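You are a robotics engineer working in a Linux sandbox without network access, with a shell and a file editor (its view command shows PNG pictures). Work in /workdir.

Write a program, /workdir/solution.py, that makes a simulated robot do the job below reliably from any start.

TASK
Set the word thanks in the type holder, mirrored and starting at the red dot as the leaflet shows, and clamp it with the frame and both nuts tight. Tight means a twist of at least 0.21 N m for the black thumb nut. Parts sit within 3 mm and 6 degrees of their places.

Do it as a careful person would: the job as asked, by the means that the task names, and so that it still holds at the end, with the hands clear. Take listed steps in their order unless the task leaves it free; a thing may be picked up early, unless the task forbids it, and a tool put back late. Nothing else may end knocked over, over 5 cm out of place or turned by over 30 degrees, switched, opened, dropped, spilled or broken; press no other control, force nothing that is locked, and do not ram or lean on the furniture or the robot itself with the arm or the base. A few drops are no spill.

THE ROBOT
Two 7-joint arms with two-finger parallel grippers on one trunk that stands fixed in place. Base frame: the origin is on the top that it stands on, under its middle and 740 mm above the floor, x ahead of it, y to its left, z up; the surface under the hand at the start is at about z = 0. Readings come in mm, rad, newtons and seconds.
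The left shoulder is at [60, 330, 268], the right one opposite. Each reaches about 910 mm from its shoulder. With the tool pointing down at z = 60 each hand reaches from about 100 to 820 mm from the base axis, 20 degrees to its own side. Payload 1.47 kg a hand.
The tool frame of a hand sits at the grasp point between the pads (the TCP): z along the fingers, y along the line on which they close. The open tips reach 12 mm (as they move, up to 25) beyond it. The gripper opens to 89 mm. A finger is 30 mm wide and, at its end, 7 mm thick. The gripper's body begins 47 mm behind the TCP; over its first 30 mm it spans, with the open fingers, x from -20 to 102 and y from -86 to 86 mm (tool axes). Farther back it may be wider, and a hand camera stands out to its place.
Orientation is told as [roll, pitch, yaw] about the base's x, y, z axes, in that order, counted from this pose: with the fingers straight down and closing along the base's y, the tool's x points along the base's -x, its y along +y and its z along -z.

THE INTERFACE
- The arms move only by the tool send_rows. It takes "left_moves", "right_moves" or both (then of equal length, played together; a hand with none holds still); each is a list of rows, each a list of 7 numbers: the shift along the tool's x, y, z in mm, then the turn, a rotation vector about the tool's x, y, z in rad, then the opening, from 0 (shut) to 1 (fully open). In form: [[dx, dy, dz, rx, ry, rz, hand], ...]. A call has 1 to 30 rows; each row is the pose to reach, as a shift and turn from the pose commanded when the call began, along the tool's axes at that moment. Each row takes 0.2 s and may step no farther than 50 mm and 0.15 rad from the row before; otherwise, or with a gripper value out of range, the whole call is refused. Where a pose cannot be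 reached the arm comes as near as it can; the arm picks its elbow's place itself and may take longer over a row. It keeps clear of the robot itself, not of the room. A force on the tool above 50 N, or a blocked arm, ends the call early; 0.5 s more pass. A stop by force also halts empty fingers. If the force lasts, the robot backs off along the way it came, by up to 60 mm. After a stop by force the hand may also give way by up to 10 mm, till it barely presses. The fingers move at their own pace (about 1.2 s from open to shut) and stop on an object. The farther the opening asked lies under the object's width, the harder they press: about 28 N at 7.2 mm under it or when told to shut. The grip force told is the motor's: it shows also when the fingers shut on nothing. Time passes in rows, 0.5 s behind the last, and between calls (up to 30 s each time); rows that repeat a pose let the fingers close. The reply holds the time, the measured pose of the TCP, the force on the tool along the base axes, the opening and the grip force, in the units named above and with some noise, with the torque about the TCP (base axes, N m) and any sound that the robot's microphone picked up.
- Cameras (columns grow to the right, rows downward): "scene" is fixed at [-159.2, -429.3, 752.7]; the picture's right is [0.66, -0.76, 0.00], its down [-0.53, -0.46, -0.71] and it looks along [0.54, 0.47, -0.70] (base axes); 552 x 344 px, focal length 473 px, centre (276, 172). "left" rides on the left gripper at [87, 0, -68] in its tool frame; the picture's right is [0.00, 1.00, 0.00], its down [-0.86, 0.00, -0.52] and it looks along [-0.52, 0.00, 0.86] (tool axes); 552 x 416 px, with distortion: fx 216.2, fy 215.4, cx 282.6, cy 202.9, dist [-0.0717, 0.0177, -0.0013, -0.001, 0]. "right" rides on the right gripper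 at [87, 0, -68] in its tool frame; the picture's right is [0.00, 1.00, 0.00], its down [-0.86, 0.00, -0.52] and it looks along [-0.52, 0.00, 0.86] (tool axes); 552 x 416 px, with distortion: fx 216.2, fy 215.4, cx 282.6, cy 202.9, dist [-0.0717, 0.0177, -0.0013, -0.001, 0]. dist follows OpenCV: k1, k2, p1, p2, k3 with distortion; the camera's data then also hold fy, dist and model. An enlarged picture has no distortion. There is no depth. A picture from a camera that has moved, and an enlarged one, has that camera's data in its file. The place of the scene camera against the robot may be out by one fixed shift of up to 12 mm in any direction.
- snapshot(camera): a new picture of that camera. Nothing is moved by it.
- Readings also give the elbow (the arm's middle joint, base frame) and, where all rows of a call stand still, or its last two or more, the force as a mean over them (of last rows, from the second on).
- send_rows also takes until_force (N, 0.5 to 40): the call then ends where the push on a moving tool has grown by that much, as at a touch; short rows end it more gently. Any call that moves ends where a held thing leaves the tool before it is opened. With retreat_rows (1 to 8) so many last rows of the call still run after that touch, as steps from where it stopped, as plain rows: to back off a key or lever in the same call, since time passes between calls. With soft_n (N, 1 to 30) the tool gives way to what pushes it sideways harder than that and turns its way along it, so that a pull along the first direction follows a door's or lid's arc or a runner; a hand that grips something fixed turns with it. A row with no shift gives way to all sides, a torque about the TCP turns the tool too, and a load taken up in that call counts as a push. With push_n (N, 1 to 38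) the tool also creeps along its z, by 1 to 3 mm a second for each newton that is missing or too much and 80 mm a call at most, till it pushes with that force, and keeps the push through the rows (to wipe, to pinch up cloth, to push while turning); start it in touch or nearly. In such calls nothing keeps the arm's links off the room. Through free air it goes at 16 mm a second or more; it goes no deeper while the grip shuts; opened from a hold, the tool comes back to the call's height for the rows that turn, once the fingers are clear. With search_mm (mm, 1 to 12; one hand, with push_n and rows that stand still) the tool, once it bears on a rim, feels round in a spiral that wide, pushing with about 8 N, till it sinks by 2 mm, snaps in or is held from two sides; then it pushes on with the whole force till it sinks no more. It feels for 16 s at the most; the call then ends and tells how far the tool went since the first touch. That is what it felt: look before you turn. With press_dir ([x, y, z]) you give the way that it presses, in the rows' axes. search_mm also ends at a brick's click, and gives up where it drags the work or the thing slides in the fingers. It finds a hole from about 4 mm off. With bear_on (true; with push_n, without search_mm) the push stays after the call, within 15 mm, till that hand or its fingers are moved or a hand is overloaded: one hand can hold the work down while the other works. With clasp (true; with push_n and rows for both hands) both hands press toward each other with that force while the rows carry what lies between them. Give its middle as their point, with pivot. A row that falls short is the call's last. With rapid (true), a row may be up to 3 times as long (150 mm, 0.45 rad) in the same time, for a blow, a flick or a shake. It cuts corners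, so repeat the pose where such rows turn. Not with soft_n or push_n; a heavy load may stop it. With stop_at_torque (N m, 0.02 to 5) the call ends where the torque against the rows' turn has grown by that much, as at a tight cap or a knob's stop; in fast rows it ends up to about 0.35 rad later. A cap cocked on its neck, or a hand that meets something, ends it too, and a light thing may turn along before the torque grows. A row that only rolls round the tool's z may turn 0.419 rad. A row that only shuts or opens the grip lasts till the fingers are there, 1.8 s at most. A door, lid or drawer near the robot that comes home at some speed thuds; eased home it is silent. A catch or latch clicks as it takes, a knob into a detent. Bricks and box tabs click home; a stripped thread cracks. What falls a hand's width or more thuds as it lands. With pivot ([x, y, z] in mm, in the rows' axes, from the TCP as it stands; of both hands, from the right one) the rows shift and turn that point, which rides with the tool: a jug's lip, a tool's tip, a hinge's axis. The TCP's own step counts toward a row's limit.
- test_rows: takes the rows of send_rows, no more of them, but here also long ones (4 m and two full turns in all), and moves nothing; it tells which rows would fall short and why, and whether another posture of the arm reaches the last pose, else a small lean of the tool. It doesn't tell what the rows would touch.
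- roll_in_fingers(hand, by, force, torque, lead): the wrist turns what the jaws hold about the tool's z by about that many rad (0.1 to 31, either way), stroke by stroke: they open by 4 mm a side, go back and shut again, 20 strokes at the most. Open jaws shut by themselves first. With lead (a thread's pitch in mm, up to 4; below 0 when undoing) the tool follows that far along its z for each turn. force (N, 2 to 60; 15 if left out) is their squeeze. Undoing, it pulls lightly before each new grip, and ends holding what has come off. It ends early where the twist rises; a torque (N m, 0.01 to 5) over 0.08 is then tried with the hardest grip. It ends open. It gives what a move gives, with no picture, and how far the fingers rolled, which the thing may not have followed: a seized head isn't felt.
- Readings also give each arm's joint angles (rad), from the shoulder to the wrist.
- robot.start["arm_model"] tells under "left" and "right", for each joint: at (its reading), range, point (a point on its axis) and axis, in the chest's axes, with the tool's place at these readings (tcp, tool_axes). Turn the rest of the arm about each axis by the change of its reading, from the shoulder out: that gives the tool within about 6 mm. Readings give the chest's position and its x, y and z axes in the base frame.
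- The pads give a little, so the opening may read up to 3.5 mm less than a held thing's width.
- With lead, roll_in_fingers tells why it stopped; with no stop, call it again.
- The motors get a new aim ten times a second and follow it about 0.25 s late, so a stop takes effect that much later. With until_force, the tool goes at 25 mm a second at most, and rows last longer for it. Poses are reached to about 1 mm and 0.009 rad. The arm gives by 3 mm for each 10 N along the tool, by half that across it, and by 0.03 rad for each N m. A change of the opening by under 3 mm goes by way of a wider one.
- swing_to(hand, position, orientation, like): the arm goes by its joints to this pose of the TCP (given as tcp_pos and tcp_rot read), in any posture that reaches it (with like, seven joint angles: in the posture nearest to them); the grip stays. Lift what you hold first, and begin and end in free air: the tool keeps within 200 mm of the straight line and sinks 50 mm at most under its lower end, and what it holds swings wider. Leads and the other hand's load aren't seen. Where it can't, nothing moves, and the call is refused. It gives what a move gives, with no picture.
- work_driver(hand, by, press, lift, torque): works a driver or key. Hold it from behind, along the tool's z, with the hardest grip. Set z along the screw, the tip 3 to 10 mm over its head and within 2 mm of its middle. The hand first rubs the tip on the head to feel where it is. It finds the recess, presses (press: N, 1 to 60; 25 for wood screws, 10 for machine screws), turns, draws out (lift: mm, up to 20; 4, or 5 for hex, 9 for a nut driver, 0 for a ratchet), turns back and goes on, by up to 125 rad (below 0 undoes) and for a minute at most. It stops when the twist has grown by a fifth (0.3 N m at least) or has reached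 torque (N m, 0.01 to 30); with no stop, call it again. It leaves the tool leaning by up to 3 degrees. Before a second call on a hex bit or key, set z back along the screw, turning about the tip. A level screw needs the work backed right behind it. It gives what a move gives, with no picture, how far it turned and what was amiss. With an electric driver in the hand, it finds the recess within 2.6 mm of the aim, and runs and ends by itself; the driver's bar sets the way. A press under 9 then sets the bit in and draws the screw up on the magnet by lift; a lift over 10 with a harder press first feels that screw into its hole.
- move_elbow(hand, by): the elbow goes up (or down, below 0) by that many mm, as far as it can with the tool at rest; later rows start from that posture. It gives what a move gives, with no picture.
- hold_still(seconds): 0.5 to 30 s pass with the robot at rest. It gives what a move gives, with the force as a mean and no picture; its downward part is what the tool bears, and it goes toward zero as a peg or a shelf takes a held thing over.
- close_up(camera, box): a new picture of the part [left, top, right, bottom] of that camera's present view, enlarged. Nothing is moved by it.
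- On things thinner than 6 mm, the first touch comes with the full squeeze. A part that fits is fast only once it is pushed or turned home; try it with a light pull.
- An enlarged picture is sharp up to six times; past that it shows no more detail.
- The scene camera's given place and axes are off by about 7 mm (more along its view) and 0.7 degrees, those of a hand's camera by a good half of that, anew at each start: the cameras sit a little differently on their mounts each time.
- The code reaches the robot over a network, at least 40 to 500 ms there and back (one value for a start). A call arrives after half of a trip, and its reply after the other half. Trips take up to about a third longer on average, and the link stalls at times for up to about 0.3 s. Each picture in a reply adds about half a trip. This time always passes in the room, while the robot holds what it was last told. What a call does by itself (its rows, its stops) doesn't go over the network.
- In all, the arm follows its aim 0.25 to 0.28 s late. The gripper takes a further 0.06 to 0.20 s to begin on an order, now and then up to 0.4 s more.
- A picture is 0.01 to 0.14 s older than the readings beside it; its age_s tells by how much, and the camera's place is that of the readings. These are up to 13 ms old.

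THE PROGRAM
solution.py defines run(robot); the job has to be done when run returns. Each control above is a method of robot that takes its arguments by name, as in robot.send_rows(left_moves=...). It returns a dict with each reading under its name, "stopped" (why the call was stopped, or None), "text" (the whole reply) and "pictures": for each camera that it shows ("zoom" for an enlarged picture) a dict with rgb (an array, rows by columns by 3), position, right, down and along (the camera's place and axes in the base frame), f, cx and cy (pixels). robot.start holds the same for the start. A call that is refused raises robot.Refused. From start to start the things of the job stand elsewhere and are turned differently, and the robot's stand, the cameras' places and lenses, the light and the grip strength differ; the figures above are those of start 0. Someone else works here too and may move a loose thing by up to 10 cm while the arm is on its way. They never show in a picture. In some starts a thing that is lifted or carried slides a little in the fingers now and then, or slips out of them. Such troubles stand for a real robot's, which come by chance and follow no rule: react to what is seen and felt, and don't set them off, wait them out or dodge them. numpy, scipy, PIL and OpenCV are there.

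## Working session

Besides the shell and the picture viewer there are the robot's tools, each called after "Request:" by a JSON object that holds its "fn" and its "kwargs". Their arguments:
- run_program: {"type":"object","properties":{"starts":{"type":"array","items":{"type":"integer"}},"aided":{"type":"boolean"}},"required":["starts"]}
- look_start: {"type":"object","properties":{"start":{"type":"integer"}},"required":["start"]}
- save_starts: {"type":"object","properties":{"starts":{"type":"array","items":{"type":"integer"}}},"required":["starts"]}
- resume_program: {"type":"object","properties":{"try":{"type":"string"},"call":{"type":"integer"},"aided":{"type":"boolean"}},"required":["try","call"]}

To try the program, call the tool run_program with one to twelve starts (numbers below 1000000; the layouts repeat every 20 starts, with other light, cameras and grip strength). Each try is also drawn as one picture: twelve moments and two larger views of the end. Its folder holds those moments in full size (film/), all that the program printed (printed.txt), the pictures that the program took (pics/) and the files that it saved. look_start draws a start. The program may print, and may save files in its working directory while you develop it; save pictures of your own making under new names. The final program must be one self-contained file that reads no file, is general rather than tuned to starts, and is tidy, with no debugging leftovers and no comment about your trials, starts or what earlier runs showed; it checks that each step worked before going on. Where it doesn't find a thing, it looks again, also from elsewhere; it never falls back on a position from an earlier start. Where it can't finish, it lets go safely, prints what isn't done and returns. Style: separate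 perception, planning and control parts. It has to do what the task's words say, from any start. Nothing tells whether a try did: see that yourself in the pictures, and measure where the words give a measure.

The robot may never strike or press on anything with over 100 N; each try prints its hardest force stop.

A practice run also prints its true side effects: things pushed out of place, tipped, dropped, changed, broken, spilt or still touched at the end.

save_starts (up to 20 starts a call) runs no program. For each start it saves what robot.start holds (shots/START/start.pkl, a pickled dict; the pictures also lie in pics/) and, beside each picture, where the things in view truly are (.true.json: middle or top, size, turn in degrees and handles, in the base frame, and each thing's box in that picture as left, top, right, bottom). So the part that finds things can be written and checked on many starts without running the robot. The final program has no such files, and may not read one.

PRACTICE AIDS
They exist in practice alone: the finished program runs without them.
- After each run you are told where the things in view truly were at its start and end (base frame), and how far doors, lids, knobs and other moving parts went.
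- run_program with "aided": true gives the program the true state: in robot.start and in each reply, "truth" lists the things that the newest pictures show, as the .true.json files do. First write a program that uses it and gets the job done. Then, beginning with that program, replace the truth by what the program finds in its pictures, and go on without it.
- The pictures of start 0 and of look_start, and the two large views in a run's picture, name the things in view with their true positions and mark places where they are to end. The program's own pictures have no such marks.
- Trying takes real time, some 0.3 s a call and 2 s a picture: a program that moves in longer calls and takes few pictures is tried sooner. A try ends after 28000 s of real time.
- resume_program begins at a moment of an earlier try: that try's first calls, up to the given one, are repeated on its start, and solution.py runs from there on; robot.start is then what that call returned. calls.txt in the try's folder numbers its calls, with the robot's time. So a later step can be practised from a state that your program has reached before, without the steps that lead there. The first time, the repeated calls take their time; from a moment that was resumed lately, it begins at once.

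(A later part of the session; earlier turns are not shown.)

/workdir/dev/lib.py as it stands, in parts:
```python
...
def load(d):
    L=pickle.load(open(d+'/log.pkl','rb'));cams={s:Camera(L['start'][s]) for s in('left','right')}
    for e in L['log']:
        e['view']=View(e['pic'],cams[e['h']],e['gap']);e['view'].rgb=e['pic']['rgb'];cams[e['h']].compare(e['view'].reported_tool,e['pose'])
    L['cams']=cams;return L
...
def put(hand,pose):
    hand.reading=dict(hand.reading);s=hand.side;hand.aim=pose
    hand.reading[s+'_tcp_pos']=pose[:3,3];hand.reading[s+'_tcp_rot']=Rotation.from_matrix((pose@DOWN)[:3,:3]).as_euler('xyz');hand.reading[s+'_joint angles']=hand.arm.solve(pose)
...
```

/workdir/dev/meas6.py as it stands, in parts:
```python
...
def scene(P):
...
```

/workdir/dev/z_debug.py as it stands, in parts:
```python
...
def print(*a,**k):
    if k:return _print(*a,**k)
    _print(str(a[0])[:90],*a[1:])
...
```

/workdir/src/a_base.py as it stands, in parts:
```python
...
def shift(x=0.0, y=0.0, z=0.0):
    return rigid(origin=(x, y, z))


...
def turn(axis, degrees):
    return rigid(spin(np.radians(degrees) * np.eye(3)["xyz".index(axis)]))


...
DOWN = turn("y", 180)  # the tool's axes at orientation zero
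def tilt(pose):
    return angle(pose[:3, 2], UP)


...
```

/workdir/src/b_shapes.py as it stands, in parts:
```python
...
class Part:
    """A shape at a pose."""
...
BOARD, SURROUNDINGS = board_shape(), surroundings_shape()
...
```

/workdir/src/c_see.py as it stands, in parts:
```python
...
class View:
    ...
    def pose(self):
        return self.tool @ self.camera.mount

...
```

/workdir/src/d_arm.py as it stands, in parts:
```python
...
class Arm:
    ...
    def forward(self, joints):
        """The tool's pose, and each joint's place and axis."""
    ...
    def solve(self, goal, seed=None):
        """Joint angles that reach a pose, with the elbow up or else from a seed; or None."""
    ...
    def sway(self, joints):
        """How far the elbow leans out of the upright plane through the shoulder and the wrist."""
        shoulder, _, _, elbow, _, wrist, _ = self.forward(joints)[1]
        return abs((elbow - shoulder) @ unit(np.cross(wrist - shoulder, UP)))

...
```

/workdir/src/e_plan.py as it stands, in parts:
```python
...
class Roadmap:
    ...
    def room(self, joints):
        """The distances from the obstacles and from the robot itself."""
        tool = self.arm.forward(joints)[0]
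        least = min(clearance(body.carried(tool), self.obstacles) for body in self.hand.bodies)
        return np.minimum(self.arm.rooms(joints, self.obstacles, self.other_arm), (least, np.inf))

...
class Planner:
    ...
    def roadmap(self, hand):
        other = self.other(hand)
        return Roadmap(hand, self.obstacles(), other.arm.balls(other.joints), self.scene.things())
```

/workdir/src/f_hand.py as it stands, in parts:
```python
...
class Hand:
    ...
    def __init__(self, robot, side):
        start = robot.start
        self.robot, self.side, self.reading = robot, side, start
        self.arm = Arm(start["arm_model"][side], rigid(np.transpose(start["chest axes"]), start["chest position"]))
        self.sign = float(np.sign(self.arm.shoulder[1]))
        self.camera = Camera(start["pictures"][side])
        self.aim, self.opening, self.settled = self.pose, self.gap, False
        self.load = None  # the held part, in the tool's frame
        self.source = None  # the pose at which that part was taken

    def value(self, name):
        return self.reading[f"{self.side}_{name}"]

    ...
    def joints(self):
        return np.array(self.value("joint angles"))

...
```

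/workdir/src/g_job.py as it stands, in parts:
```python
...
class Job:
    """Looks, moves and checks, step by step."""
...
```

```bash
cd /workdir; cat dev/z_debug.py dev/z_drop.py dev/lib.py; cat dev/lg.sh; cat dev/sum.py; ls shots | tr '\n' ' '; ls runs | tail -20
```

```text
# ---- development instrumentation ----
import pickle as _pk, traceback as _tb, time as _time, sys as _sys
np.set_printoptions(precision=1,suppress=True,linewidth=200)
_T0=_time.time();_LIMIT=3600;_WH={};_F=[None];_N=[0];_J=[None];_K=[0];_TR=[None]
def _log(*a):
    if _F[0] is None:_F[0]=open('log.txt','w')
    print(*a,file=_F[0],flush=True)
def _st(p): return to_step(p)*[1,1,1,57.3,57.3,57.3]
class _R:
    def __init__(s,r): s._r=r
    def __getattr__(s,k):
        f=getattr(s._r,k)
        if k in('start','Refused'):return f
        def g(**kw):
            if _time.time()-_T0>_LIMIT:raise KeyboardInterrupt('dev time limit')
            try:r=f(**kw)
            except s._r.Refused as e:_log(_N[0],'SETBACK refused',k,kw.get('hand'),np.array(kw.get('position',0)),str(e)[:150]);raise
            _N[0]+=1
            if r.get('truth'):
                _TR[0]=r['truth']
                for t in r['truth']:
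                    c=np.array(t['centre']);old=_WH.setdefault(t['name'],[])
                    if 'left_tcp_pos' not in r or min(length(c-r[h+'_tcp_pos']) for h in('left','right') if True)<55 and max(r['left_grip_force'],r['right_grip_force'])>5:continue
                    if not any(length(c-o)<5 for o in old):
                        if old:_log(_N[0],'TRUTH',t['name'],c,'yaw',t['yaw'],'tilt',t.get('tilt'))
                        old.append(c)
            fr=_sys._getframe(1);h=fr.f_locals.get('self');sd=getattr(h,'side',kw.get('hand'));who=[]
            while fr and len(who)<4:
                if fr.f_code.co_name[0] not in '_<' and fr.f_code.co_name not in('send','swing'):who.append(fr.f_code.co_name)
                fr=fr.f_back
            if k=='test_rows':
                if 'every row' not in r['text']:_log(_N[0],'TEST',r['text'][:300].replace('\n',' '))
            elif k!='close_up' and sd:
                extra=[l for l in r['text'].split('\n') if not l.startswith(('left_','right_','chest','clock','left joints','right joints'))]
                _log(_N[0],'%.0f'%r['clock'],'<'.join(who[:2]),sd[0],np.array(r[sd+'_tcp_pos']),'F',np.array(r[sd+'_force']),'Tz',r[sd+'_wrist_torque'][2],'gap',r[sd+'_finger_gap'],r[sd+'_grip_force'],np.array(r[sd+'_joint angles'])[[2,3,6]] if k=='swing_to' else '',' | '.join(extra).replace('the force on the tool changed by as much as was asked','touch').split('; the commanded')[0][:400])
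            return r
        return g
_vi=View.__init__
def _vinit(s,p,c,g):_vi(s,p,c,g);s.rgb=p['rgb'];s.n=_N[0];s.pic={k:v for k,v in p.items() if k!='rgb'};_V.append(dict(n=s.n,pic=s.pic,gap=g,mount=c.mount,offset=c.offset))
_V=[]
View.__init__=_vinit
def _draw(view,p,text):
    im=np.ascontiguousarray(view.rgb).copy();pl,_,w=facing_edges(p,view.eye)
    for (u,v),ww in zip(view.pixels(moved(p.pose,pl)),w):
        if abs(u)+abs(v)<1e4:cv2.circle(im,(int(u*16),int(v*16)),12,(255,0,0) if ww>.45 else (0,255,255),-1,cv2.LINE_AA,4)
    cv2.putText(im,text,(4,16),0,0.55,(255,0,0),2);return im
_IM=[]
def _wrap(name):
    f=globals()[name]
    def _g(views,*a,**k):
        _K[0]+=1;t0=_time.process_time()
        try:q,p=f(views,*a,**k)
        finally:_K[0]-=1
        if not _K[0]:
            if name=='recognise' and _sys._getframe(1).f_code.co_name=='inspect':_state('see')
            who=_sys._getframe(1).f_code.co_name;v=views if name=='recognise' else views[0];H=_J[0].scene.holder
            rel=inverse(v.tool)@p.pose@DOWN if who=='measure_load' else inverse(H.pose)@p.pose if H and who not in('inspect','find_small_things') else p.pose
            tr=[t for t in _TR[0] or [] if length(np.array(t['centre'])[:2]-p.middle[:2])<12 and p.shape.name.lower() in t['name']]
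            _log(_N[0],'  SEE',who,p.shape.name,'%.2f'%q,_st(rel),'tilt %.1f'%tilt(rel),'cpu %.1f'%(_time.process_time()-t0),*[('err',p.middle-t['centre']) for t in tr])
            _IM.append(dict(n=v.n,who=who,name=p.shape.name,q=q,pose=p.pose,jpg=cv2.imencode('.jpg',_draw(v,p,'%d %s %s %.2f'%(v.n,who,p.shape.name,q))[...,::-1],[1,80])[1],pic=v.pic,gap=v.gap,mount=v.camera.mount,offset=v.camera.offset))
        return q,p
    globals()[name]=_g
for _n in('best_match','recognise','settle_holder'):_wrap(_n)
_si=Setback.__init__
_ST=[]
def _state(tag,**k):
    j=_J[0];sc=j.scene;P=lambda p:p and (p.shape.name,p.pose)
    _ST.append(dict(n=_N[0],tag=tag,board=P(sc.board),holder=P(sc.holder),seated=[(SEATS.index(s),P(p)) for s,p in sc.seated.items()],loose=[P(p) for p in sc.loose],
        hands=[dict(aim=h.aim,load=P(h.load),opening=h.opening,reading={k:v for k,v in h.reading.items() if k.startswith(h.side)}) for h in j.hands],truth=_TR[0],**k))
def _sinit(s,*a):_si(s,*a);_log(_N[0],'SETBACK',*a);_state(a[0],goal=_sys._getframe(1).f_locals.get('goal'))
Setback.__init__=_sinit
_sc=score
def score(p,v,o=()):
    q=_sc(p,v,o);who=_sys._getframe(1).f_code.co_name
    if who=='sees':
        _log(_N[0],'  SEE',who,p.shape.name,'%.2f'%q,'moved',p.middle-_sys._getframe(1).f_locals['part'].middle);_IM.append(dict(n=v[0].n,who=who,name=p.shape.name,q=q,pose=p.pose,jpg=cv2.imencode('.jpg',_draw(v[0],p,'%d %s %s %.2f'%(v[0].n,who,p.shape.name,q))[...,::-1],[1,80])[1]))
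    return q
_nm=Planner.next_move
def _next(s,part,seat):
    _state('plan',part=(part.shape.name,part.pose),seat=SEATS.index(seat));t0=_time.process_time();m=_nm(s,part,seat);_log(_N[0],'PLAN',part.shape.name,part.middle,m.hand.side,'cost %.2f'%m.cost,'w',m.grip.width,'weak %.2f'%m.grip.weakness,'tooltilt %.0f'%tilt(part.pose@m.grip.tool@DOWN),None if m.goal is None else (m.goal[:3,3],round(tilt(m.goal))),'cpu %.1f'%(_time.process_time()-t0));return m
Planner.next_move=_next
_ji=Job.__init__
def _jinit(s,r):_J[0]=s;_ji(s,r)
Job.__init__=_jinit
_run=run
MOST_SETBACKS=4
_print=print
def print(*a,**k):
    if k:return _print(*a,**k)
    _print(str(a[0])[:90],*a[1:])
def run(robot):
    try:_run(_R(robot))
    except BaseException as e:_log(_tb.format_exc());print('CRASH',repr(e)[:200])
    finally:
        _log('END cpu',_time.process_time());_pk.dump(_IM,open('seen.pkl','wb'));_pk.dump(_V,open('views.pkl','wb'));_pk.dump(dict(states=_ST,start=robot.start),open('states.pkl','wb'))


# ---- injected drops (development) ----
_CALM=[(209,-113),(239,105),(220,-23)];_send=Hand.send;_DR=dict(done=set(),rng=None)
def _dsend(h,poses,**o):
    j=_J[0];rng=_DR['rng']=_DR['rng'] or np.random.default_rng(int(abs(j.robot.start['left_tcp_pos'][0]*1000+j.robot.start['right_force'][0]*77)))
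    key=len(j.scene.seated);who=[f.name for f in _tb.extract_stack()]
    if h.load and not o and key not in _DR['done'] and 'hover' in who and min(length(j.scene.holder.middle[:2]-c) for c in _CALM)>9:
        H=j.scene.holder;lim=_DR.setdefault(key,rng.choice([-1,25,45,70,110],p=[.15,.15,.25,.25,.2]))
        seat=SEATS[key].carried(H.pose).middle
        for k,p in enumerate(poses):
            if length((h.load.carried(p).middle-seat)[:2])<lim:
                _DR['done'].add(key);_send(h,poses[:k+1]);_log(_N[0],'SETBACK inject',h.load.shape.name,moved(inverse(H.pose),h.load.carried(p).middle))
                keep,load=h.opening,h.load;h.load=None;h.opening=h.gap+3.5;_send(h,[h.aim]);h.opening=keep;_send(h,[h.aim]);h.load=load
                return _send(h,[h.aim])
    return _send(h,poses,**o)
Hand.send=_dsend;_LIMIT=4500
import glob,pickle,sys,os
for f in sorted(glob.glob('/workdir/src/*.py')): exec(compile(open(f).read(),f,'exec'))
np.set_printoptions(precision=2,suppress=True,linewidth=170)
def load(d):
    L=pickle.load(open(d+'/log.pkl','rb'));cams={s:Camera(L['start'][s]) for s in('left','right')}
    for e in L['log']:
        e['view']=View(e['pic'],cams[e['h']],e['gap']);e['view'].rgb=e['pic']['rgb'];cams[e['h']].compare(e['view'].reported_tool,e['pose'])
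    L['cams']=cams;return L
def draw(view,parts=(),text='',hand=False,sc=1):
    im=np.ascontiguousarray(view.rgb if hasattr(view,'rgb') else view.colours.astype(np.uint8)).copy()
    if sc!=1:im=cv2.resize(im,None,fx=sc,fy=sc,interpolation=cv2.INTER_CUBIC)
    for k,p in enumerate(parts):
        pl,_,w=facing_edges(p,view.eye)
        for (u,v),ww in zip((view.pixels(moved(p.pose,pl))+.5)*sc-.5,w):
            if abs(u)+abs(v)<1e4:cv2.circle(im,(int(u*16),int(v*16)),14,[(255,0,0),(0,255,0),(0,0,255),(255,0,255)][k%4] if ww>.45 else (0,255,255),-1,cv2.LINE_AA,4)
    if hand:
        for s in hand_shape(round(view.gap)).solids:
            c=moved(view.tool,s.corners)
            if (moved(inverse(view.pose),c)[:,2]>10).all():cv2.polylines(im,[cv2.convexHull(np.int32(view.pixels(c)*sc))],True,(0,255,0))
    cv2.putText(im,text,(4,16),0,0.55,(255,0,0),2);return im
def mont(ims,cols,w=460,out='/workdir/dev/m.png'):
    ims=[cv2.resize(i,(w,int(w*417/552)),interpolation=cv2.INTER_AREA) for i in ims]
    while len(ims)%cols:ims.append(ims[0]*0)
    cv2.imwrite(out,np.vstack([np.hstack(ims[k:k+cols]) for k in range(0,len(ims),cols)])[...,::-1])
DATA=sorted(glob.glob('/workdir/runs/00[89]_*'),key=lambda d:int(d.split('start')[1]))
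def loadcal(d):
    L=load(d);f=d+'/mounts.pkl'
    if not os.path.exists(f):
        for s in('left','right'):calibrate([e['view'] for e in L['log'] if e['tag']=='fingers' and e['h']==s])
        pickle.dump({s:c.mount for s,c in L['cams'].items()},open(f,'wb'))
    for s,m in pickle.load(open(f,'rb')).items():L['cams'][s].mount=m
    return L
def smalls(L):
    for e in L['log']:
        if 'letter' in e['tag'] or 'nut' in e['tag']:
            v=e['view'];t=min([t for t in L['truth'] if t['name']==e['tag']],key=lambda t:length(v.pixels(np.array(t['centre']))-v.size/2))
            if length(v.eye-t['centre'])<330:yield v,t,(NUT if 'nut' in t['name'] else TYPES[t['name'].split()[1].upper()])
def views(d):
    import types
    V=pickle.load(open(d+'/views.pkl','rb'));fs=sorted(glob.glob(d+'/pics/*zoom*.png'),key=lambda f:int(os.path.basename(f).split('_')[0]));o={}
    for v,f in zip(V,fs):
        p=dict(v['pic'],rgb=cv2.imread(f)[...,::-1]);w=View(p,types.SimpleNamespace(mount=v['mount'],offset=v['offset']),v['gap']);w.rgb=p['rgb'];o[v['n']]=w
    return o
def offline(start,board):
    "Job with fake robot, scene from truth-ish board (x,y)"
    import types
    r=types.SimpleNamespace(start=pickle.load(open('/workdir/shots/%d/start.pkl'%start,'rb')));j=Job(r);j.scene.board=Part(BOARD,shift(*board));return j
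def put(hand,pose):
    hand.reading=dict(hand.reading);s=hand.side;hand.aim=pose
    hand.reading[s+'_tcp_pos']=pose[:3,3];hand.reading[s+'_tcp_rot']=Rotation.from_matrix((pose@DOWN)[:3,:3]).as_euler('xyz');hand.reading[s+'_joint angles']=hand.arm.solve(pose)
def restore(run,n,tag=None):
    "Job at a dumped state"
    import types
    D=pickle.load(open('/workdir/runs/'+run+'/states.pkl','rb'));S=[s for s in D['states'] if s['n']==n and (tag is None or tag in s['tag'])][-1]
    SH={s.name:s for s in[*TYPES.values(),NUT,FRAME,HOLDER,BOARD]};P=lambda p:p and Part(SH[p[0]],p[1])
    j=Job(types.SimpleNamespace(start=D['start'],Refused=KeyError));sc=j.scene;sc.board=P(S['board']);sc.holder=P(S['holder']);sc.loose=[P(p) for p in S['loose']]
    for k,p in S['seated']:sc.fill(SEATS[k],P(p).carried(sc.holder.pose))
    for h,d in zip(j.hands,S['hands']):h.aim,h.load,h.opening,h.reading=d['aim'],P(d['load']),d['opening'],d['reading']
    if 'part' in S:S['part']=min(sc.loose,key=lambda p:apart(p.pose,S['part'][1])[0])
    return j,S
#!/bin/bash
# lg.sh rundir from to : log lines by call number
awk -v a=$2 -v b=$3 '$1+0>=a && $1+0<=b' /workdir/runs/$1/log.txt | grep -v " rest<" | sed 's/  */ /g; s/\[ /[/g; s/array(//g' | cut -c1-${4:-170}
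import sys,glob,re,collections
# sum.py RUNPREFIX : one line per run + setbacks
for d in sorted(glob.glob('/workdir/runs/'+sys.argv[1]+'*'),key=lambda d:int(d.split('start')[1])):
    L=open(d+'/log.txt').read().split('\n');m=collections.defaultdict(list);g=0;pl=[];tw=[]
    for l in L:
        w=l.split()
        if len(w)>3 and w[1]=='SEE':
            q=float(re.search(r' (\d\.\d\d) ',l).group(1))
            if w[2] in('inspect','measure_load','measure_holder','sees'):m[w[2].split('_')[-1][:3]+':'+w[3][0]].append((q,w[0]))
        x=re.search(r'gap [\d.]+ ([\d.]+)',l)
        if x:g=max(g,float(x.group(1)))
        if ' PLAN ' in l:pl.append((w[3] if w[2]=='letter' else w[2][0])+('' if ' None ' in l else '*'))
    print(d.split('_')[-1],'grip',g,''.join(pl),' '.join('%s %.2f@%s'%(k,*min(v)) for k,v in m.items() if min(v)[0]<.7))
    for l in L:
        if 'SETBACK' in l or 'sound' in l or 'heard' in l or 'Error' in l:print('   ',re.sub(' +',' ',l)[:200])
0 1 10 11 12 13 14 15 16 17 18 19 2 3 4 5 6 60 63 65 66 68 7 70 73 74 75 76 77 78 79 8 83 85 88 9 90 93 98 99 025_start54
025_start55
025_start56
025_start58
025_start59
026_start0
026_start1
027_start45
027_start53
027_start58
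027_start60
027_start61
027_start62
027_start64
027_start68
027_start69
027_start71
027_start72
027_start77
028_start0
```

```bash
cd /workdir; cat dev/ed.py; diff bak/src_025/g_job.py src/g_job.py | head -60; cat > dev/t_start.py <<'E'
exec(open('/workdir/dev/lib.py').read())
import json,types
for s in sorted(map(int,os.listdir('shots'))):
    st=pickle.load(open('shots/%d/start.pkl'%s,'rb'));j=Job(types.SimpleNamespace(start=st))
    T={}
    for f in glob.glob('shots/%d/pics/*.true.json'%s):
        d=json.load(open(f))
        for t in (d if isinstance(d,list) else d.get('things',d)):T[t['name']]=t
    b=[t for n,t in T.items() if 'board' in n]
    print(s,s%20,[np.round(t.get('centre',t.get('top'))) for t in b],*[(np.round(h.pose[:3,3]),round(tilt(h.pose@DOWN)),round(np.degrees(h.value('tcp_rot')[2])),np.round(h.value('elbow')),round(h.arm.sway(h.joints))) for h in j.hands])
print(T.keys())
E
python3 dev/t_start.py | sed 's/array//g; s/\. / /g; s/  */ /g'
```

```text
def rep(f,a,b):
    p='/workdir/'+(f if '/' in f else 'src/'+f);s=open(p).read()
    assert s.count(a)==1,(f,s.count(a),a[:60])
    open(p,'w').write(s.replace(a,b))
def cut(f,a,b,new):
    "replace from a up to (not including) b; b=None: to the end"
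    p='/workdir/'+(f if '/' in f else 'src/'+f);s=open(p).read()
    assert s.count(a)==1,(f,s.count(a),a[:60])
    i=s.index(a);j=len(s) if b is None else s.index(b,i+1)
    open(p,'w').write(s[:i]+new+s[j:])
16,17c16
<     """How far a hand stands back from a tool pose, along the tool."""
<     return -(inverse(tool) @ hand.pose)[2, 3]
---
>     return (hand.pose - tool)[2, 3]
34a34
>         hand.raise_elbow()
87c87
<         self.check_next_seat()
---
>         self.check_seats()
90c90
<         for own_side in (True, False):
---
>         for thorough, own_side in itertools.product((False, True), (True, False)):
92c92
<                 self.find_small_things(hand, view, lambda place: (hand.sign * place[1] > 0) == own_side)
---
>                 self.find_small_things(hand, view, own_side, thorough)
111,115c111,125
<     def check_next_seat(self):
<         """Notes a part that has reached its seat in spite of a setback."""
<         seat = next((seat for seat in SEATS if seat not in self.scene.seated), None)
<         if seat and any(self.sees_seated(hand, seat) for hand in self.hands):
<             self.check_next_seat()
---
>     def check_seats(self):
>         """Notes types that a falling one has knocked from their seats, and a part that has fallen into its own."""
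>         def filled(seat):
>             return any(self.sees_seated(hand, seat) for hand in self.nearest_first(self.scene.holder))
> 
>         seated = self.scene.seated
>         for seat in reversed(SEATS[:len(seated)]):
>             if seat not in LETTER_SEATS or filled(seat):
>                 break
>         for seat in SEATS[len(seated):]:
>             if not filled(seat):
>                 break
> 
>     def nearest_first(self, part):
>         return sorted(self.hands, key=lambda hand: length(hand.aim[:3, 3] - part.middle))
118,122c128,138
<         for level in (RAIL_TOP, BOARD_TOP):
<             rough = spot_bars(overviews, FRAME, shift(z=level))[0]
<             for hand in sorted(self.hands, key=lambda hand: length(hand.aim[:3, 3] - rough.middle)):
<                 if self.inspect(hand, rough):
<                     return
---
>         level = (spot_bars(overviews, FRAME, shift(z=height))[0] for height in (RAIL_TOP, BOARD_TOP))
>         for rough in itertools.chain(level, *(spot_blue_bars(view, self.scene.fixtures) for view in overviews)):
>             if any(self.inspect(hand, rough) for hand in self.nearest_first(rough)):
>                 return
> 
>     def find_small_things(self, hand, overview, own_side, thorough):
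>         """Takes a close look at each spot on one side of the table that no known thing explains.
>         A thorough search, for a part that is still missing, takes in the holder and the frame too."""
>         def known():
>             small = [part for part in scene.loose if part.shape is not FRAME] + scene.contents()
>             return scene.fixtures + (small if thorough else scene.things())
124,125d139
0 0 [([362., 5., 9.])] (([383., 83., 285.]), 0, 0, ([ 48., 346., 564.]), 5) (([ 409., -216., 326.]), 0, 0, ([ 71., -469., 530.]), 139)
1 1 [([370., -10., 9.])] (([385., 74., 341.]), 0, 0, ([ 50., 337., 563.]), 2) (([ 385., -257., 290.]), 0, 0, ([ 44., -510., 505.]), 178)
2 2 [([370., -10., 9.])] (([380., 94., 305.]), 0, 0, ([ 46., 358., 564.]), 17) (([ 375., -271., 304.]), 0, 0, ([ 31., -520., 498.]), 189)
3 3 [([270., -10., 9.])] (([462., 17., 301.]), 0, 0, ([128., 285., 553.]), 7) (([ 352., -301., 330.]), 0, 0, ([ 18., -541., 472.]), 214)
4 4 [([374., -14., 9.])] (([449., 112., 267.]), 0, 0, ([ 80., 319., 566.]), 1) (([ 379., -265., 338.]), 0, 0, ([ 41., -508., 503.]), 180)
5 5 [([ 370., -110., 9.])] (([462., -20., 308.]), 0, 0, ([148., 270., 547.]), 9) (([ 465., -406., 296.]), 0, 0, ([ 62., -260., 558.]), 67)
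6 6 [([320., 40., 9.])] (([359., 157., 331.]), 0, 0, ([ 30., 427., 549.]), 75) (([ 412., -210., 302.]), 0, 0, ([ 73., -468., 531.]), 139)
7 7 [([367., -31., 9.])] (([481., 129., 257.]), 0, 0, ([ 99., 308., 564.]), 1) (([ 385., -256., 284.]), 0, 0, ([ 41., -508., 503.]), 178)
8 8 [([368., 104., 9.])] (([458., 324., 284.]), 0, 0, ([ 44., 231., 550.]), 100) (([383., -83., 300.]), 0, 0, ([ 49., -348., 565.]), 9)
9 9 [([370., -10., 9.])] (([458., 63., 227.]), 0, 0, ([112., 297., 558.]), 1) (([ 420., -351., 296.]), 0, 0, ([ 21., -212., 536.]), 122)
10 10 [([320., 90., 9.])] (([350., 175., 329.]), 0, 0, ([ 24., 447., 540.]), 91) (([ 444., -130., 289.]), 0, 0, ([ 76., -344., 565.]), 21)
11 11 [([356., -13., 9.])] (([510., 54., 351.]), 0, 0, ([160., 291., 545.]), 18) (([ 364., -382., 318.]), 0, 0, ([ -21., -202., 522.]), 122)
12 12 [([373., -18., 9.])] (([378., 102., 290.]), 0, 0, ([ 40., 362., 560.]), 13) (([ 397., -238., 282.]), 0, 0, ([ 55., -493., 517.]), 163)
13 13 [([320., 90., 9.])] (([401., 232., 274.]), 0, 0, ([ 72., 504., 509.]), 174) (([ 450., -105., 280.]), 0, 0, ([ 83., -318., 566.]), 0)
14 14 [([ 370., -110., 9.])] (([462., -17., 314.]), 0, 0, ([145., 266., 547.]), 5) (([ 361., -382., 357.]), 0, 0, ([ -15., -198., 523.]), 128)
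15 15 [([320., 40., 9.])] (([383., 81., 323.]), 0, 0, ([ 51., 349., 562.]), 11) (([ 410., -214., 327.]), 0, 0, ([ 71., -466., 532.]), 138)
16 16 [([ 370., -110., 9.])] (([463., 1., 306.]), 0, 0, ([140., 275., 549.]), 7) (([ 347., -352., 358.]), 0, 0, ([ -22., -169., 503.]), 167)
17 17 [([316., -16., 9.])] (([387., 59., 292.]), 0, 0, ([ 55., 327., 566.]), 4) (([ 356., -295., 357.]), 0, 0, ([ -10., -490., 513.]), 159)
18 18 [([270., -10., 9.])] (([463., -6., 331.]), 0, 0, ([143., 276., 550.]), 10) (([ 340., -356., 357.]), 0, 0, ([ -24., -165., 503.]), 169)
19 19 [([270., 90., 9.])] (([337., 199., 348.]), 0, 0, ([ 6., 460., 531.]), 104) (([458., -64., 262.]), 0, 0, ([ 107., -300., 561.]), 0)
60 0 [([362., 5., 9.])] (([449., 114., 286.]), 0, 0, ([ 77., 321., 564.]), 1) (([ 412., -211., 324.]), 0, 0, ([ 73., -470., 532.]), 135)
63 3 [([270., -10., 9.])] (([463., -2., 330.]), 0, 0, ([143., 275., 548.]), 9) (([ 354., -298., 356.]), 0, 0, ([ -13., -492., 510.]), 162)
65 5 [([ 370., -110., 9.])] (([390., 32., 321.]), 0, 0, ([ 70., 313., 565.]), 6) (([ 437., -445., 328.]), 0, 0, ([ 64., -240., 551.]), 91)
66 6 [([320., 40., 9.])] (([436., 154., 289.]), 0, 0, ([ 59., 352., 565.]), 15) (([ 419., -197., 302.]), 0, 0, ([ 80., -454., 537.]), 129)
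68 8 [([368., 104., 9.])] (([326., 216., 356.]), 0, 0, ([-14., 457., 526.]), 98) (([ 434., -159., 300.]), 0, 0, ([ 87., -410., 552.]), 87)
70 10 [([320., 90., 9.])] (([380., 265., 313.]), 0, 0, ([ 59., 534., 486.]), 204) (([ 451., -104., 265.]), 0, 0, ([ 86., -317., 564.]), 0)
73 13 [([320., 90., 9.])] (([390., 249., 324.]), 0, 0, ([ 54., 503., 510.]), 170) (([386., -67., 324.]), 0, 0, ([ 52., -333., 565.]), 1)
74 14 [([ 370., -110., 9.])] (([463., 2., 340.]), 0, 0, ([139., 276., 552.]), 8) (([ 344., -384., 349.]), 0, 0, ([ -24., -182., 513.]), 142)
75 15 [([320., 40., 9.])] (([436., 154., 299.]), 0, 0, ([ 57., 350., 566.]), 16) (([ 419., -197., 247.]), 0, 0, ([ 84., -453., 540.]), 125)
76 16 [([ 370., -110., 9.])] (([460., -47., 247.]), 0, 0, ([157., 248., 538.]), 7) (([ 413., -490., 308.]), 0, 0, ([ 63., -252., 557.]), 75)
77 17 [([316., -16., 9.])] (([514., 25., 331.]), 0, 0, ([172., 279., 538.]), 19) (([ 333., -322., 358.]), 0, 0, ([ 2., -540., 466.]), 220)
78 18 [([270., -10., 9.])] (([462., -28., 327.]), 0, 0, ([146., 259., 544.]), 6) (([ 303., -350., 358.]), 0, 0, ([ -12., -111., 457.]), 227)
79 19 [([270., 90., 9.])] (([330., 210., 358.]), 0, 0, ([ 6., 478., 521.]), 122) (([ 377., -104., 330.]), 0, 0, ([ 43., -366., 563.]), 19)
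83 3 [([270., -10., 9.])] (([390., 35., 284.]), 0, 0, ([ 69., 316., 566.]), 6) (([ 338., -316., 355.]), 0, 0, ([ -2., -534., 477.]), 211)
85 5 [([ 370., -110., 9.])] (([463., -14., 302.]), 0, 0, ([142., 268., 548.]), 7) (([ 395., -365., 272.]), 0, 0, ([ 4., -191., 525.]), 139)
88 8 [([368., 104., 9.])] (([354., 166., 354.]), 0, 0, ([ 41., 450., 539.]), 101) (([382., -87., 309.]), 0, 0, ([ 48., -350., 565.]), 11)
90 10 [([320., 90., 9.])] (([389., 251., 287.]), 0, 0, ([ -9., 401., 548.]), 55) (([ 448., -116., 288.]), 0, 0, ([ 76., -326., 565.]), 4)
93 13 [([320., 90., 9.])] (([386., 256., 339.]), 0, 0, ([ 50., 504., 507.]), 175) (([387., -63., 323.]), 0, 0, ([ 55., -335., 566.]), 1)
98 18 [([270., -10., 9.])] (([462., -23., 321.]), 0, 0, ([147., 262., 546.]), 5) (([ 183., -597., 306.]), 0, 0, ([ 4., -209., 534.]), 1)
99 19 [([270., 90., 9.])] (([386., 256., 324.]), 0, 0, ([ 14., 463., 531.]), 126) (([379., -98., 352.]), 0, 0, ([ 47., -362., 564.]), 18)
dict_keys(['type holder', 'letter t type', 'letter h type', 'letter a type', 'letter n type', 'letter k type', 'letter s type', 'blue clamp frame', 'black thumb nut', 'leaflet', 'type project board'])
```

```bash
cd /workdir; cat > dev/t_start.py <<'E'
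exec(open('/workdir/dev/lib.py').read())
import json,types
for s in sorted(map(int,os.listdir('shots'))):
    st=pickle.load(open('shots/%d/start.pkl'%s,'rb'))
    T={}
    for f in glob.glob('shots/%d/pics/*.true.json'%s):
        d=json.load(open(f))
        for t in (d if isinstance(d,list) else d.get('things',d)):T[t['name']]=t
    b=T['type project board'];b=b.get('centre',b.get('top'));out=[]
    for yaw in(0,90):
      j=Job(types.SimpleNamespace(start=st));j.scene.board=Part(BOARD,shift(*b[:2]))
      for h in sorted(j.hands,key=lambda hand: hand.sign * hand.aim[1, 3]):
        goal=shift(280,h.sign*170,300)@turn('z',h.sign*yaw)@DOWN;rm=j.planner.roadmap(h);q=h.arm.solve(goal)
        R=np.array([rm.room(k) for k in np.linspace(h.joints,q,15)])
        out.append('%s %3d>%3d %3d>%3d j7 %.1f>%.1f'%(h.side[0],R[0,0],R[:,0].min(),R[0,1],R[:,1].min(),h.joints[6],q[6]));put(h,goal)
    print(s,' | '.join(out))
E
python3 dev/t_start.py
```

```text
0 l  30> 30 150>129 j7 -2.5>-2.5 | r  30> 30 148>128 j7 -2.4>-2.5 | l  30> 30 150>144 j7 -2.5>-0.9 | r  30> 30 148>104 j7 -2.4>-0.9
1 l  30> 30 150>128 j7 -2.5>-2.5 | r  30> 30 117>117 j7 -2.4>-2.5 | l  30> 30 150>144 j7 -2.5>-0.9 | r  30> 30 117>104 j7 -2.4>-0.9
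2 l  30> 30 150>128 j7 -2.5>-2.5 | r  30> 30 111>111 j7 -2.4>-2.5 | l  30> 30 150>144 j7 -2.5>-0.9 | r  30> 30 111>104 j7 -2.4>-0.9
3 l  30> 30 150>128 j7 -2.5>-2.5 | r  -1> -1 103>103 j7 -2.4>-2.5 | l  30> 30 150>144 j7 -2.5>-0.9 | r  -1> -1 103>103 j7 -2.4>-0.9
4 l  30> 30 150>128 j7 -2.6>-2.5 | r  30> 30 135>128 j7 -2.4>-2.5 | l  30> 30 150>144 j7 -2.6>-0.9 | r  30> 30 135>104 j7 -2.4>-0.9
5 l  30> 30 150>128 j7 -2.4>-2.5 | r -14>-22 148>128 j7 2.8>-2.5 | l  30> 30 150>144 j7 -2.4>-0.9 | r -14>-23 148>104 j7 2.8>-0.9
6 l  30> 30 150>128 j7 -2.4>-2.5 | r  -6> -6 148>128 j7 -2.4>-2.5 | l  30> 30 150>144 j7 -2.4>-0.9 | r  -6> -6 148>104 j7 -2.4>-0.9
7 l  30> 30 150>128 j7 -2.7>-2.5 | r  30> 30 115>115 j7 -2.4>-2.5 | l  30> 30 150>144 j7 -2.7>-0.9 | r  30> 30 115>104 j7 -2.4>-0.9
8 r  30> 19 150>128 j7 -2.5>-2.5 | l  18> 18 148>128 j7 2.9>-2.5 | r  30> 19 150>144 j7 -2.5>-0.9 | l  18> 18 148>104 j7 2.9>-0.9
9 l  30> 30 150>128 j7 -2.5>-2.5 | r   5>-11 145>128 j7 2.7>-2.5 | l  30> 30 150>144 j7 -2.5>-0.9 | r   5> -1 145>104 j7 2.7>-0.9
10 r  -6> -9 150>128 j7 -2.6>-2.5 | l  30> 30 150>128 j7 -2.4>-2.5 | r  -6> -9 150>144 j7 -2.6>-0.9 | l  30> 30 150>104 j7 -2.4>-0.9
11 l  30> 30 150>128 j7 -2.5>-2.5 | r  30> 10 129>128 j7 2.7>-2.5 | l  30> 30 150>144 j7 -2.5>-0.9 | r  30> 16 129>104 j7 2.7>-0.9
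12 l  30> 30 150>129 j7 -2.5>-2.5 | r  30> 30 129>128 j7 -2.4>-2.5 | l  30> 30 150>144 j7 -2.5>-0.9 | r  30> 30 129>104 j7 -2.4>-0.9
13 r  18> 10 150>128 j7 -2.6>-2.5 | l  30> 30 128>127 j7 -2.4>-2.5 | r  18> 10 150>144 j7 -2.6>-0.9 | l  30> 30 128>104 j7 -2.4>-0.9
14 l  30> 30 150>128 j7 -2.4>-2.5 | r  30> 30 149>128 j7 2.6>-2.5 | l  30> 30 150>144 j7 -2.4>-0.9 | r  30> 30 149>104 j7 2.6>-0.9
15 l  30> 30 150>128 j7 -2.5>-2.5 | r  -5> -5 148>128 j7 -2.4>-2.5 | l  30> 30 150>144 j7 -2.5>-0.9 | r  -5> -5 148>104 j7 -2.4>-0.9
16 l  30> 30 150>128 j7 -2.4>-2.5 | r  30> 30 128>128 j7 2.6>-2.5 | l  30> 30 150>144 j7 -2.4>-0.9 | r  30> 30 128>104 j7 2.6>-0.9
17 l  30> 30 150>129 j7 -2.5>-2.5 | r  23> 23 136>128 j7 -2.6>-2.5 | l  30> 30 150>144 j7 -2.5>-0.9 | r  23> 23 136>104 j7 -2.6>-0.9
18 l  30> 30 150>128 j7 -2.4>-2.5 | r -12>-38 125>125 j7 2.6>-2.5 | l  30> 30 150>144 j7 -2.4>-0.9 | r -12>-31 125>104 j7 2.6>-0.9
19 r  30>  6 150>128 j7 -2.6>-2.5 | l  30> 30 150>128 j7 -2.4>-2.5 | r  30>  6 150>144 j7 -2.6>-0.9 | l  30> 30 150>104 j7 -2.4>-0.9
60 l  30> 30 150>128 j7 -2.6>-2.5 | r  30> 30 148>128 j7 -2.4>-2.5 | l  30> 30 150>144 j7 -2.6>-0.9 | r  30> 30 148>104 j7 -2.4>-0.9
63 l  30> 30 150>128 j7 -2.4>-2.5 | r  -4> -4 133>128 j7 -2.6>-2.5 | l  30> 30 150>144 j7 -2.4>-0.9 | r  -4> -4 133>104 j7 -2.6>-0.9
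65 l  30> 30 150>129 j7 -2.4>-2.5 | r -11>-18 148>128 j7 2.6>-2.5 | l  30> 30 150>144 j7 -2.4>-0.9 | r -11>-17 148>104 j7 2.6>-0.9
66 l  30> 30 150>129 j7 -2.7>-2.5 | r  -6> -6 148>128 j7 -2.4>-2.5 | l  30> 30 150>144 j7 -2.7>-0.9 | r  -6> -6 148>104 j7 -2.4>-0.9
68 r  16>  1 148>128 j7 -2.5>-2.5 | l  30> 30 150>128 j7 -2.5>-2.5 | r  16>  1 148>144 j7 -2.5>-0.9 | l  30> 30 150>104 j7 -2.5>-0.9
70 r  20> 12 150>129 j7 -2.6>-2.5 | l  29> 29 118>118 j7 -2.3>-2.5 | r  20> 12 150>144 j7 -2.6>-0.9 | l  29> 29 118>104 j7 -2.3>-0.9
73 r  30> 30 150>128 j7 -2.5>-2.5 | l  30> 30 140>128 j7 -2.4>-2.5 | r  30> 30 150>144 j7 -2.5>-0.9 | l  30> 30 140>104 j7 -2.4>-0.9
74 l  30> 30 150>128 j7 -2.4>-2.5 | r  30> 30 132>128 j7 2.6>-2.5 | l  30> 30 150>144 j7 -2.4>-0.9 | r  30> 30 132>104 j7 2.6>-0.9
75 l  30> 30 150>128 j7 -2.7>-2.5 | r  -7> -7 141>128 j7 -2.4>-2.5 | l  30> 30 150>144 j7 -2.7>-0.9 | r  -7> -7 141>104 j7 -2.4>-0.9
76 l  30> 30 150>128 j7 -2.4>-2.5 | r  12>-23 149>128 j7 2.5>-2.5 | l  30> 30 150>144 j7 -2.4>-0.9 | r  12>-14 149>104 j7 2.5>-0.9
77 l  30> 30 150>128 j7 -2.5>-2.5 | r  18> 18 109>109 j7 -2.5>-2.5 | l  30> 30 150>144 j7 -2.5>-0.9 | r  18> 18 109>104 j7 -2.5>-0.9
78 l  30> 30 150>128 j7 -2.4>-2.5 | r  13>-18  95> 93 j7 2.4>-2.5 | l  30> 30 150>144 j7 -2.4>-0.9 | r  13>-14  95> 94 j7 2.4>-0.9
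79 r  14> 11 150>129 j7 -2.5>-2.5 | l  30> 30 150>129 j7 -2.4>-2.5 | r  14> 11 150>144 j7 -2.5>-0.9 | l  30> 30 150>104 j7 -2.4>-0.9
83 l  30> 30 150>128 j7 -2.4>-2.5 | r  -4> -4 112>112 j7 -2.5>-2.5 | l  30> 30 150>144 j7 -2.4>-0.9 | r  -4> -4 112>104 j7 -2.5>-0.9
85 l  30> 30 150>129 j7 -2.4>-2.5 | r  30> 27 118>118 j7 2.7>-2.5 | l  30> 30 150>144 j7 -2.4>-0.9 | r  30> 30 118>104 j7 2.7>-0.9
88 r  30> 19 130>128 j7 -2.5>-2.5 | l  30> 30 149>129 j7 -2.4>-2.5 | r  30> 19 130>130 j7 -2.5>-0.9 | l  30> 30 149>104 j7 -2.4>-0.9
90 r   8>  1 150>128 j7 -2.6>-2.5 | l  30> 30 150>128 j7 -2.8>-2.5 | r   8>  1 150>144 j7 -2.6>-0.9 | l  30> 30 150>104 j7 -2.8>-0.9
93 r  30> 30 150>128 j7 -2.5>-2.5 | l  30> 30 143>128 j7 -2.4>-2.5 | r  30> 30 150>144 j7 -2.5>-0.9 | l  30> 30 143>104 j7 -2.4>-0.9
98 l  30> 30 150>128 j7 -2.4>-2.5 | r -47>-77 150>128 j7 2.0>-2.5 | l  30> 30 150>144 j7 -2.4>-0.9 | r -47>-73 150>104 j7 2.0>-0.9
99 r  30> 18 150>128 j7 -2.5>-2.5 | l  30> 30 147>128 j7 -2.6>-2.5 | r  30> 22 150>144 j7 -2.5>-0.9 | l  30> 30 147>104 j7 -2.6>-0.9
```

```bash
cd /workdir; cat > dev/t_start.py <<'E'
exec(open('/workdir/dev/lib.py').read())
import json,types
for s in sorted(map(int,os.listdir('shots'))):
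    st=pickle.load(open('shots/%d/start.pkl'%s,'rb'))
    T={}
    for f in glob.glob('shots/%d/pics/*.true.json'%s):
        d=json.load(open(f))
        for t in (d if isinstance(d,list) else d.get('things',d)):T[t['name']]=t
    b=T['type project board'];b=b.get('centre',b.get('top'));out=[]
    j=Job(types.SimpleNamespace(start=st));j.scene.board=Part(BOARD,shift(*b[:2]))
    for step in(0,1):
      for h in sorted(j.hands,key=lambda hand: hand.sign * hand.aim[1, 3]):
        goal=shift(280,h.sign*170,300)@turn('z',h.sign*90)@DOWN;rm=j.planner.roadmap(h);q=h.arm.solve(goal)
        if step==0:q[6]=h.joints[6];goal=h.arm.forward(q)[0]
        Q=np.linspace(h.joints,q,15);R=np.array([rm.room(k) for k in Q]);E=np.array([h.arm.forward(k)[1][3] for k in Q])
        out.append('%s %3d>%3d>%3d %3d'%(h.side[0],R[0,0],R[:,0].min(),R[-1,0],R[:,1].min())+(' e %d>%d'%(E[0,1]-b[1],E[:,1].min()-b[1]) if h.sign<0 and not step else ''));put(h,goal);h.reading[h.side+'_joint angles']=q
    print(s,' | '.join(out))
print(q, st['arm_model']['left']['range'])
E
python3 dev/t_start.py
```

```text
0 l  30> 30> 30 130 | r  30> 30> 30 132 e -474>-475 | r  30> 30> 30 132 | l  30> 30> 30 104
1 l  30> 30> 30 130 | r  30> 30> 30 117 e -499>-499 | r  30> 30> 30 133 | l  30> 30> 30 104
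2 l  30> 30> 30 131 | r  30> 30> 30 111 e -509>-509 | r  30> 30> 30 132 | l  30> 30> 30 104
3 l  30> 30> 30 131 | r  -1> -1> 30 103 e -530>-530 | l  30> 30> 30 131 | r  30> 30> 30 104
4 l  30> 30> 30 123 | r  30> 30> 30 132 e -497>-497 | l  30> 30> 30 123 | r  30> 30> 30 104
5 l  30> 30> 30 134 | r -14>-14> 30 118 e -152>-311 | r  30> 30> 30 118 | l  30> 30> 30 104
6 l  30> 30> 30 133 | r  -6> -6> 30 133 e -509>-509 | l  30> 30> 30 133 | r  30> 30> 30 104
7 l  30> 30> 30 120 | r  30> 30> 30 115 e -478>-478 | l  30> 30> 30 120 | r  30> 30> 30 104
8 r  30> 19> 19 130 e -453>-525 | l  18> 18> 30 116 | r  19> 19> 19 130 | l  30> 30> 30 104
9 l  30> 30> 30 127 | r   5>  5> 30 119 e -199>-411 | l  30> 30> 30 127 | r  30> 30> 30 104
10 r  -6> -9> 30 124 e -435>-511 | l  30> 30> 30 133 | r  30> 30> 30 124 | l  30> 30> 30 104
11 l  30> 30> 30 127 | r  30> 30> 30 122 e -189>-408 | r  30> 30> 30 122 | l  30> 30> 30 104
12 l  30> 30> 30 130 | r  30> 30> 30 129 e -476>-476 | l  30> 30> 30 130 | r  30> 30> 30 104
13 r  18> 10> 30 123 e -407>-511 | l  30> 30> 30 128 | r  30> 30> 30 123 | l  30> 30> 30 104
14 l  30> 30> 30 133 | r  30> 30> 30 123 e -87>-311 | r  30> 30> 30 123 | l  30> 30> 30 104
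15 l  30> 30> 30 131 | r  -5> -5> 30 132 e -508>-509 | l  30> 30> 30 131 | r  30> 30> 30 104
16 l  30> 30> 30 132 | r  30> 30> 30 124 e -58>-311 | l  30> 30> 30 132 | r  30> 30> 30 104
17 l  30> 30> 30 131 | r  23> 23> 30 125 e -471>-471 | r  30> 30> 30 125 | l  30> 30> 30 104
18 l  30> 30> 30 133 | r -12>-12> 30 124 e -155>-411 | l  30> 30> 30 133 | r  30> 30> 30 104
19 r  30>  6> 30 126 e -389>-511 | l  30> 30> 30 132 | r  30> 30> 30 126 | l  30> 30> 30 104
60 l  30> 30> 30 123 | r  30> 30> 30 132 e -471>-472 | r  30> 30> 30 132 | l  30> 30> 30 104
63 l  30> 30> 30 133 | r  -4> -4> 30 124 e -479>-479 | r  30> 30> 30 124 | l  30> 30> 30 104
65 l  30> 30> 30 132 | r -11>-11> 30 125 e -127>-311 | r  30> 30> 30 125 | l  30> 30> 30 104
66 l  30> 30> 30 122 | r  -6> -6> 30 133 e -497>-501 | l  30> 30> 30 122 | r  30> 30> 30 104
68 r  16>  1> 19 131 e -516>-543 | l  30> 30> 30 129 | l  30> 30> 30 129 | r  19> 19> 19 104
70 r  20> 12> 30 124 e -406>-511 | l  29> 29> 30 118 | r  30> 30> 30 124 | l  30> 30> 30 104
73 r  30> 30> 30 130 e -424>-511 | l  30> 30> 30 133 | r  30> 30> 30 130 | l  30> 30> 30 104
74 l  30> 30> 30 132 | r  30> 30> 30 125 e -72>-311 | l  30> 30> 30 132 | r  30> 30> 30 104
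75 l  30> 30> 30 122 | r  -7> -7> 30 133 e -493>-498 | l  30> 30> 30 122 | r  30> 30> 30 104
76 l  30> 30> 30 136 | r  12>  6> 30 129 e -139>-311 | r  30> 30> 30 129 | l  30> 30> 30 104
77 l  30> 30> 30 130 | r  18> 18> 30 109 e -526>-526 | r  30> 30> 30 131 | l  30> 30> 30 104
78 l  30> 30> 30 134 | r  13>  9> 30  95 e -101>-411 | r  30> 30> 30 133 | l  30> 30> 30 104
79 r  14> 11> 30 130 e -456>-511 | l  30> 30> 30 134 | l  30> 30> 30 134 | r  30> 30> 30 104
83 l  30> 30> 30 132 | r  -4> -4> 30 112 e -523>-523 | l  30> 30> 30 132 | r  30> 30> 30 104
85 l  30> 30> 30 133 | r  30> 30> 30 118 e -81>-310 | l  30> 30> 30 133 | r  30> 30> 30 104
88 r  30> 19> 19 130 e -457>-525 | l  30> 30> 30 136 | l  30> 30> 30 136 | r  19> 19> 19 104
90 r   8>  1> 30 123 e -415>-511 | l  30> 30> 30 118 | r  30> 30> 30 123 | l  30> 30> 30 104
93 r  30> 30> 30 130 e -422>-511 | l  30> 30> 30 133 | l  30> 30> 30 133 | r  30> 30> 30 104
98 l  30> 30> 30 133 | r -47>-49> 30 144 e -199>-411 | r  30> 30> 30 141 | l  30> 30> 30 104
99 r  30> 20> 30 130 e -452>-511 | l  30> 30> 30 125 | l  30> 30> 30 125 | r  30> 30> 30 104
[ 0.63 -0.73  0.    2.45 -0.    1.42 -0.94] [[-3.05433, 3.05433], [-2.02458, 2.05949], [-3.05433, 3.05433], [-0.05236, 3.15905], [-3.05433, 3.05433], [-1.65806, 3.10669], [-3.05433, 3.05433]]
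```

```bash
cd /workdir; cat dev/x_elbow.py; grep -h "refused" runs/02[0-5]*/log.txt | cut -c1-220 | sed 's/  */ /g' | tail -8
```

```text
np.set_printoptions(precision=2,suppress=True,linewidth=200)
def run(robot):
    F=open('log.txt','w')
    def log(*a):print(*a,file=F,flush=True)
    j=Job(robot);L,R=j.hands;Hand.raise_elbow=lambda h:0
    for hand in sorted(j.hands, key=lambda hand: hand.sign * hand.aim[1, 3]):hand.move(rigid(hand.aim[:3, :3], (280, hand.sign * 170, 300)))
    j.scene.board=Part(BOARD,shift(362,5));pl=j.planner
    j.park(R)
    for radius,lean,j7 in[(400,0,2.55),(400,0,2.8),(400,0,-2.8),(300,0,2.6),(560,0,2.7),(260,0,0),(225,0,0),(208,0,0),(208,0,2.0),(150,20,0),(125,20,1),(240,-20,0)]:
        c=[round_shoulder(L,-35,radius,90,0)@(turn('y',lean) if lean>0 else turn('x',lean))@turn('z',y) for y in range(0,360,3)]
        c=[(p,L.arm.solve(p)) for p in c];goal,q=min(c,key=lambda pq:9 if pq[1] is None else abs(pq[1][6]-j7))
        try:j.travel(L,goal)
        except Setback as e:log(radius,lean,q,e);continue
        out=['%d'%L.arm.sway(L.joints)]
        for n in(2,2,4,8,16,30,30):
            r=L.send([goal@turn('z',2*(k%2==0))@shift(z=-3*(k%2==0)) for k in range(n)]);out.append('%d'%L.arm.sway(L.joints)+('!' if r else ''))
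        e=L.joints;L.note(robot.move_elbow(hand='left',by=100),L.aim);out.append('up>%d'%L.arm.sway(L.joints))
        log(radius,lean,q[[1,3,6]],*out,e[[2,3,6]])
84 SETBACK refused swing_to right [358. -98.1 88.3] it found no way there; nothing moved
84 SETBACK refused swing_to right [358. -98.1 110. ] it found no way there; nothing moved
84 SETBACK refused swing_to right [358. -98.1 88.3] it found no way there; nothing moved
198 SETBACK refused swing_to right [ 96.9 142.9 110. ] it found no way there; nothing moved
198 SETBACK refused swing_to right [ 96.9 142.9 98.5] it found no way there; nothing moved
200 SETBACK refused swing_to right [ 85.8 145.9 97.1] it found no way there; nothing moved
201 SETBACK refused swing_to right [ 96.9 142.9 110. ] it found no way there; nothing moved
201 SETBACK refused swing_to right [ 96.9 142.9 98.5] it found no way there; nothing moved
```

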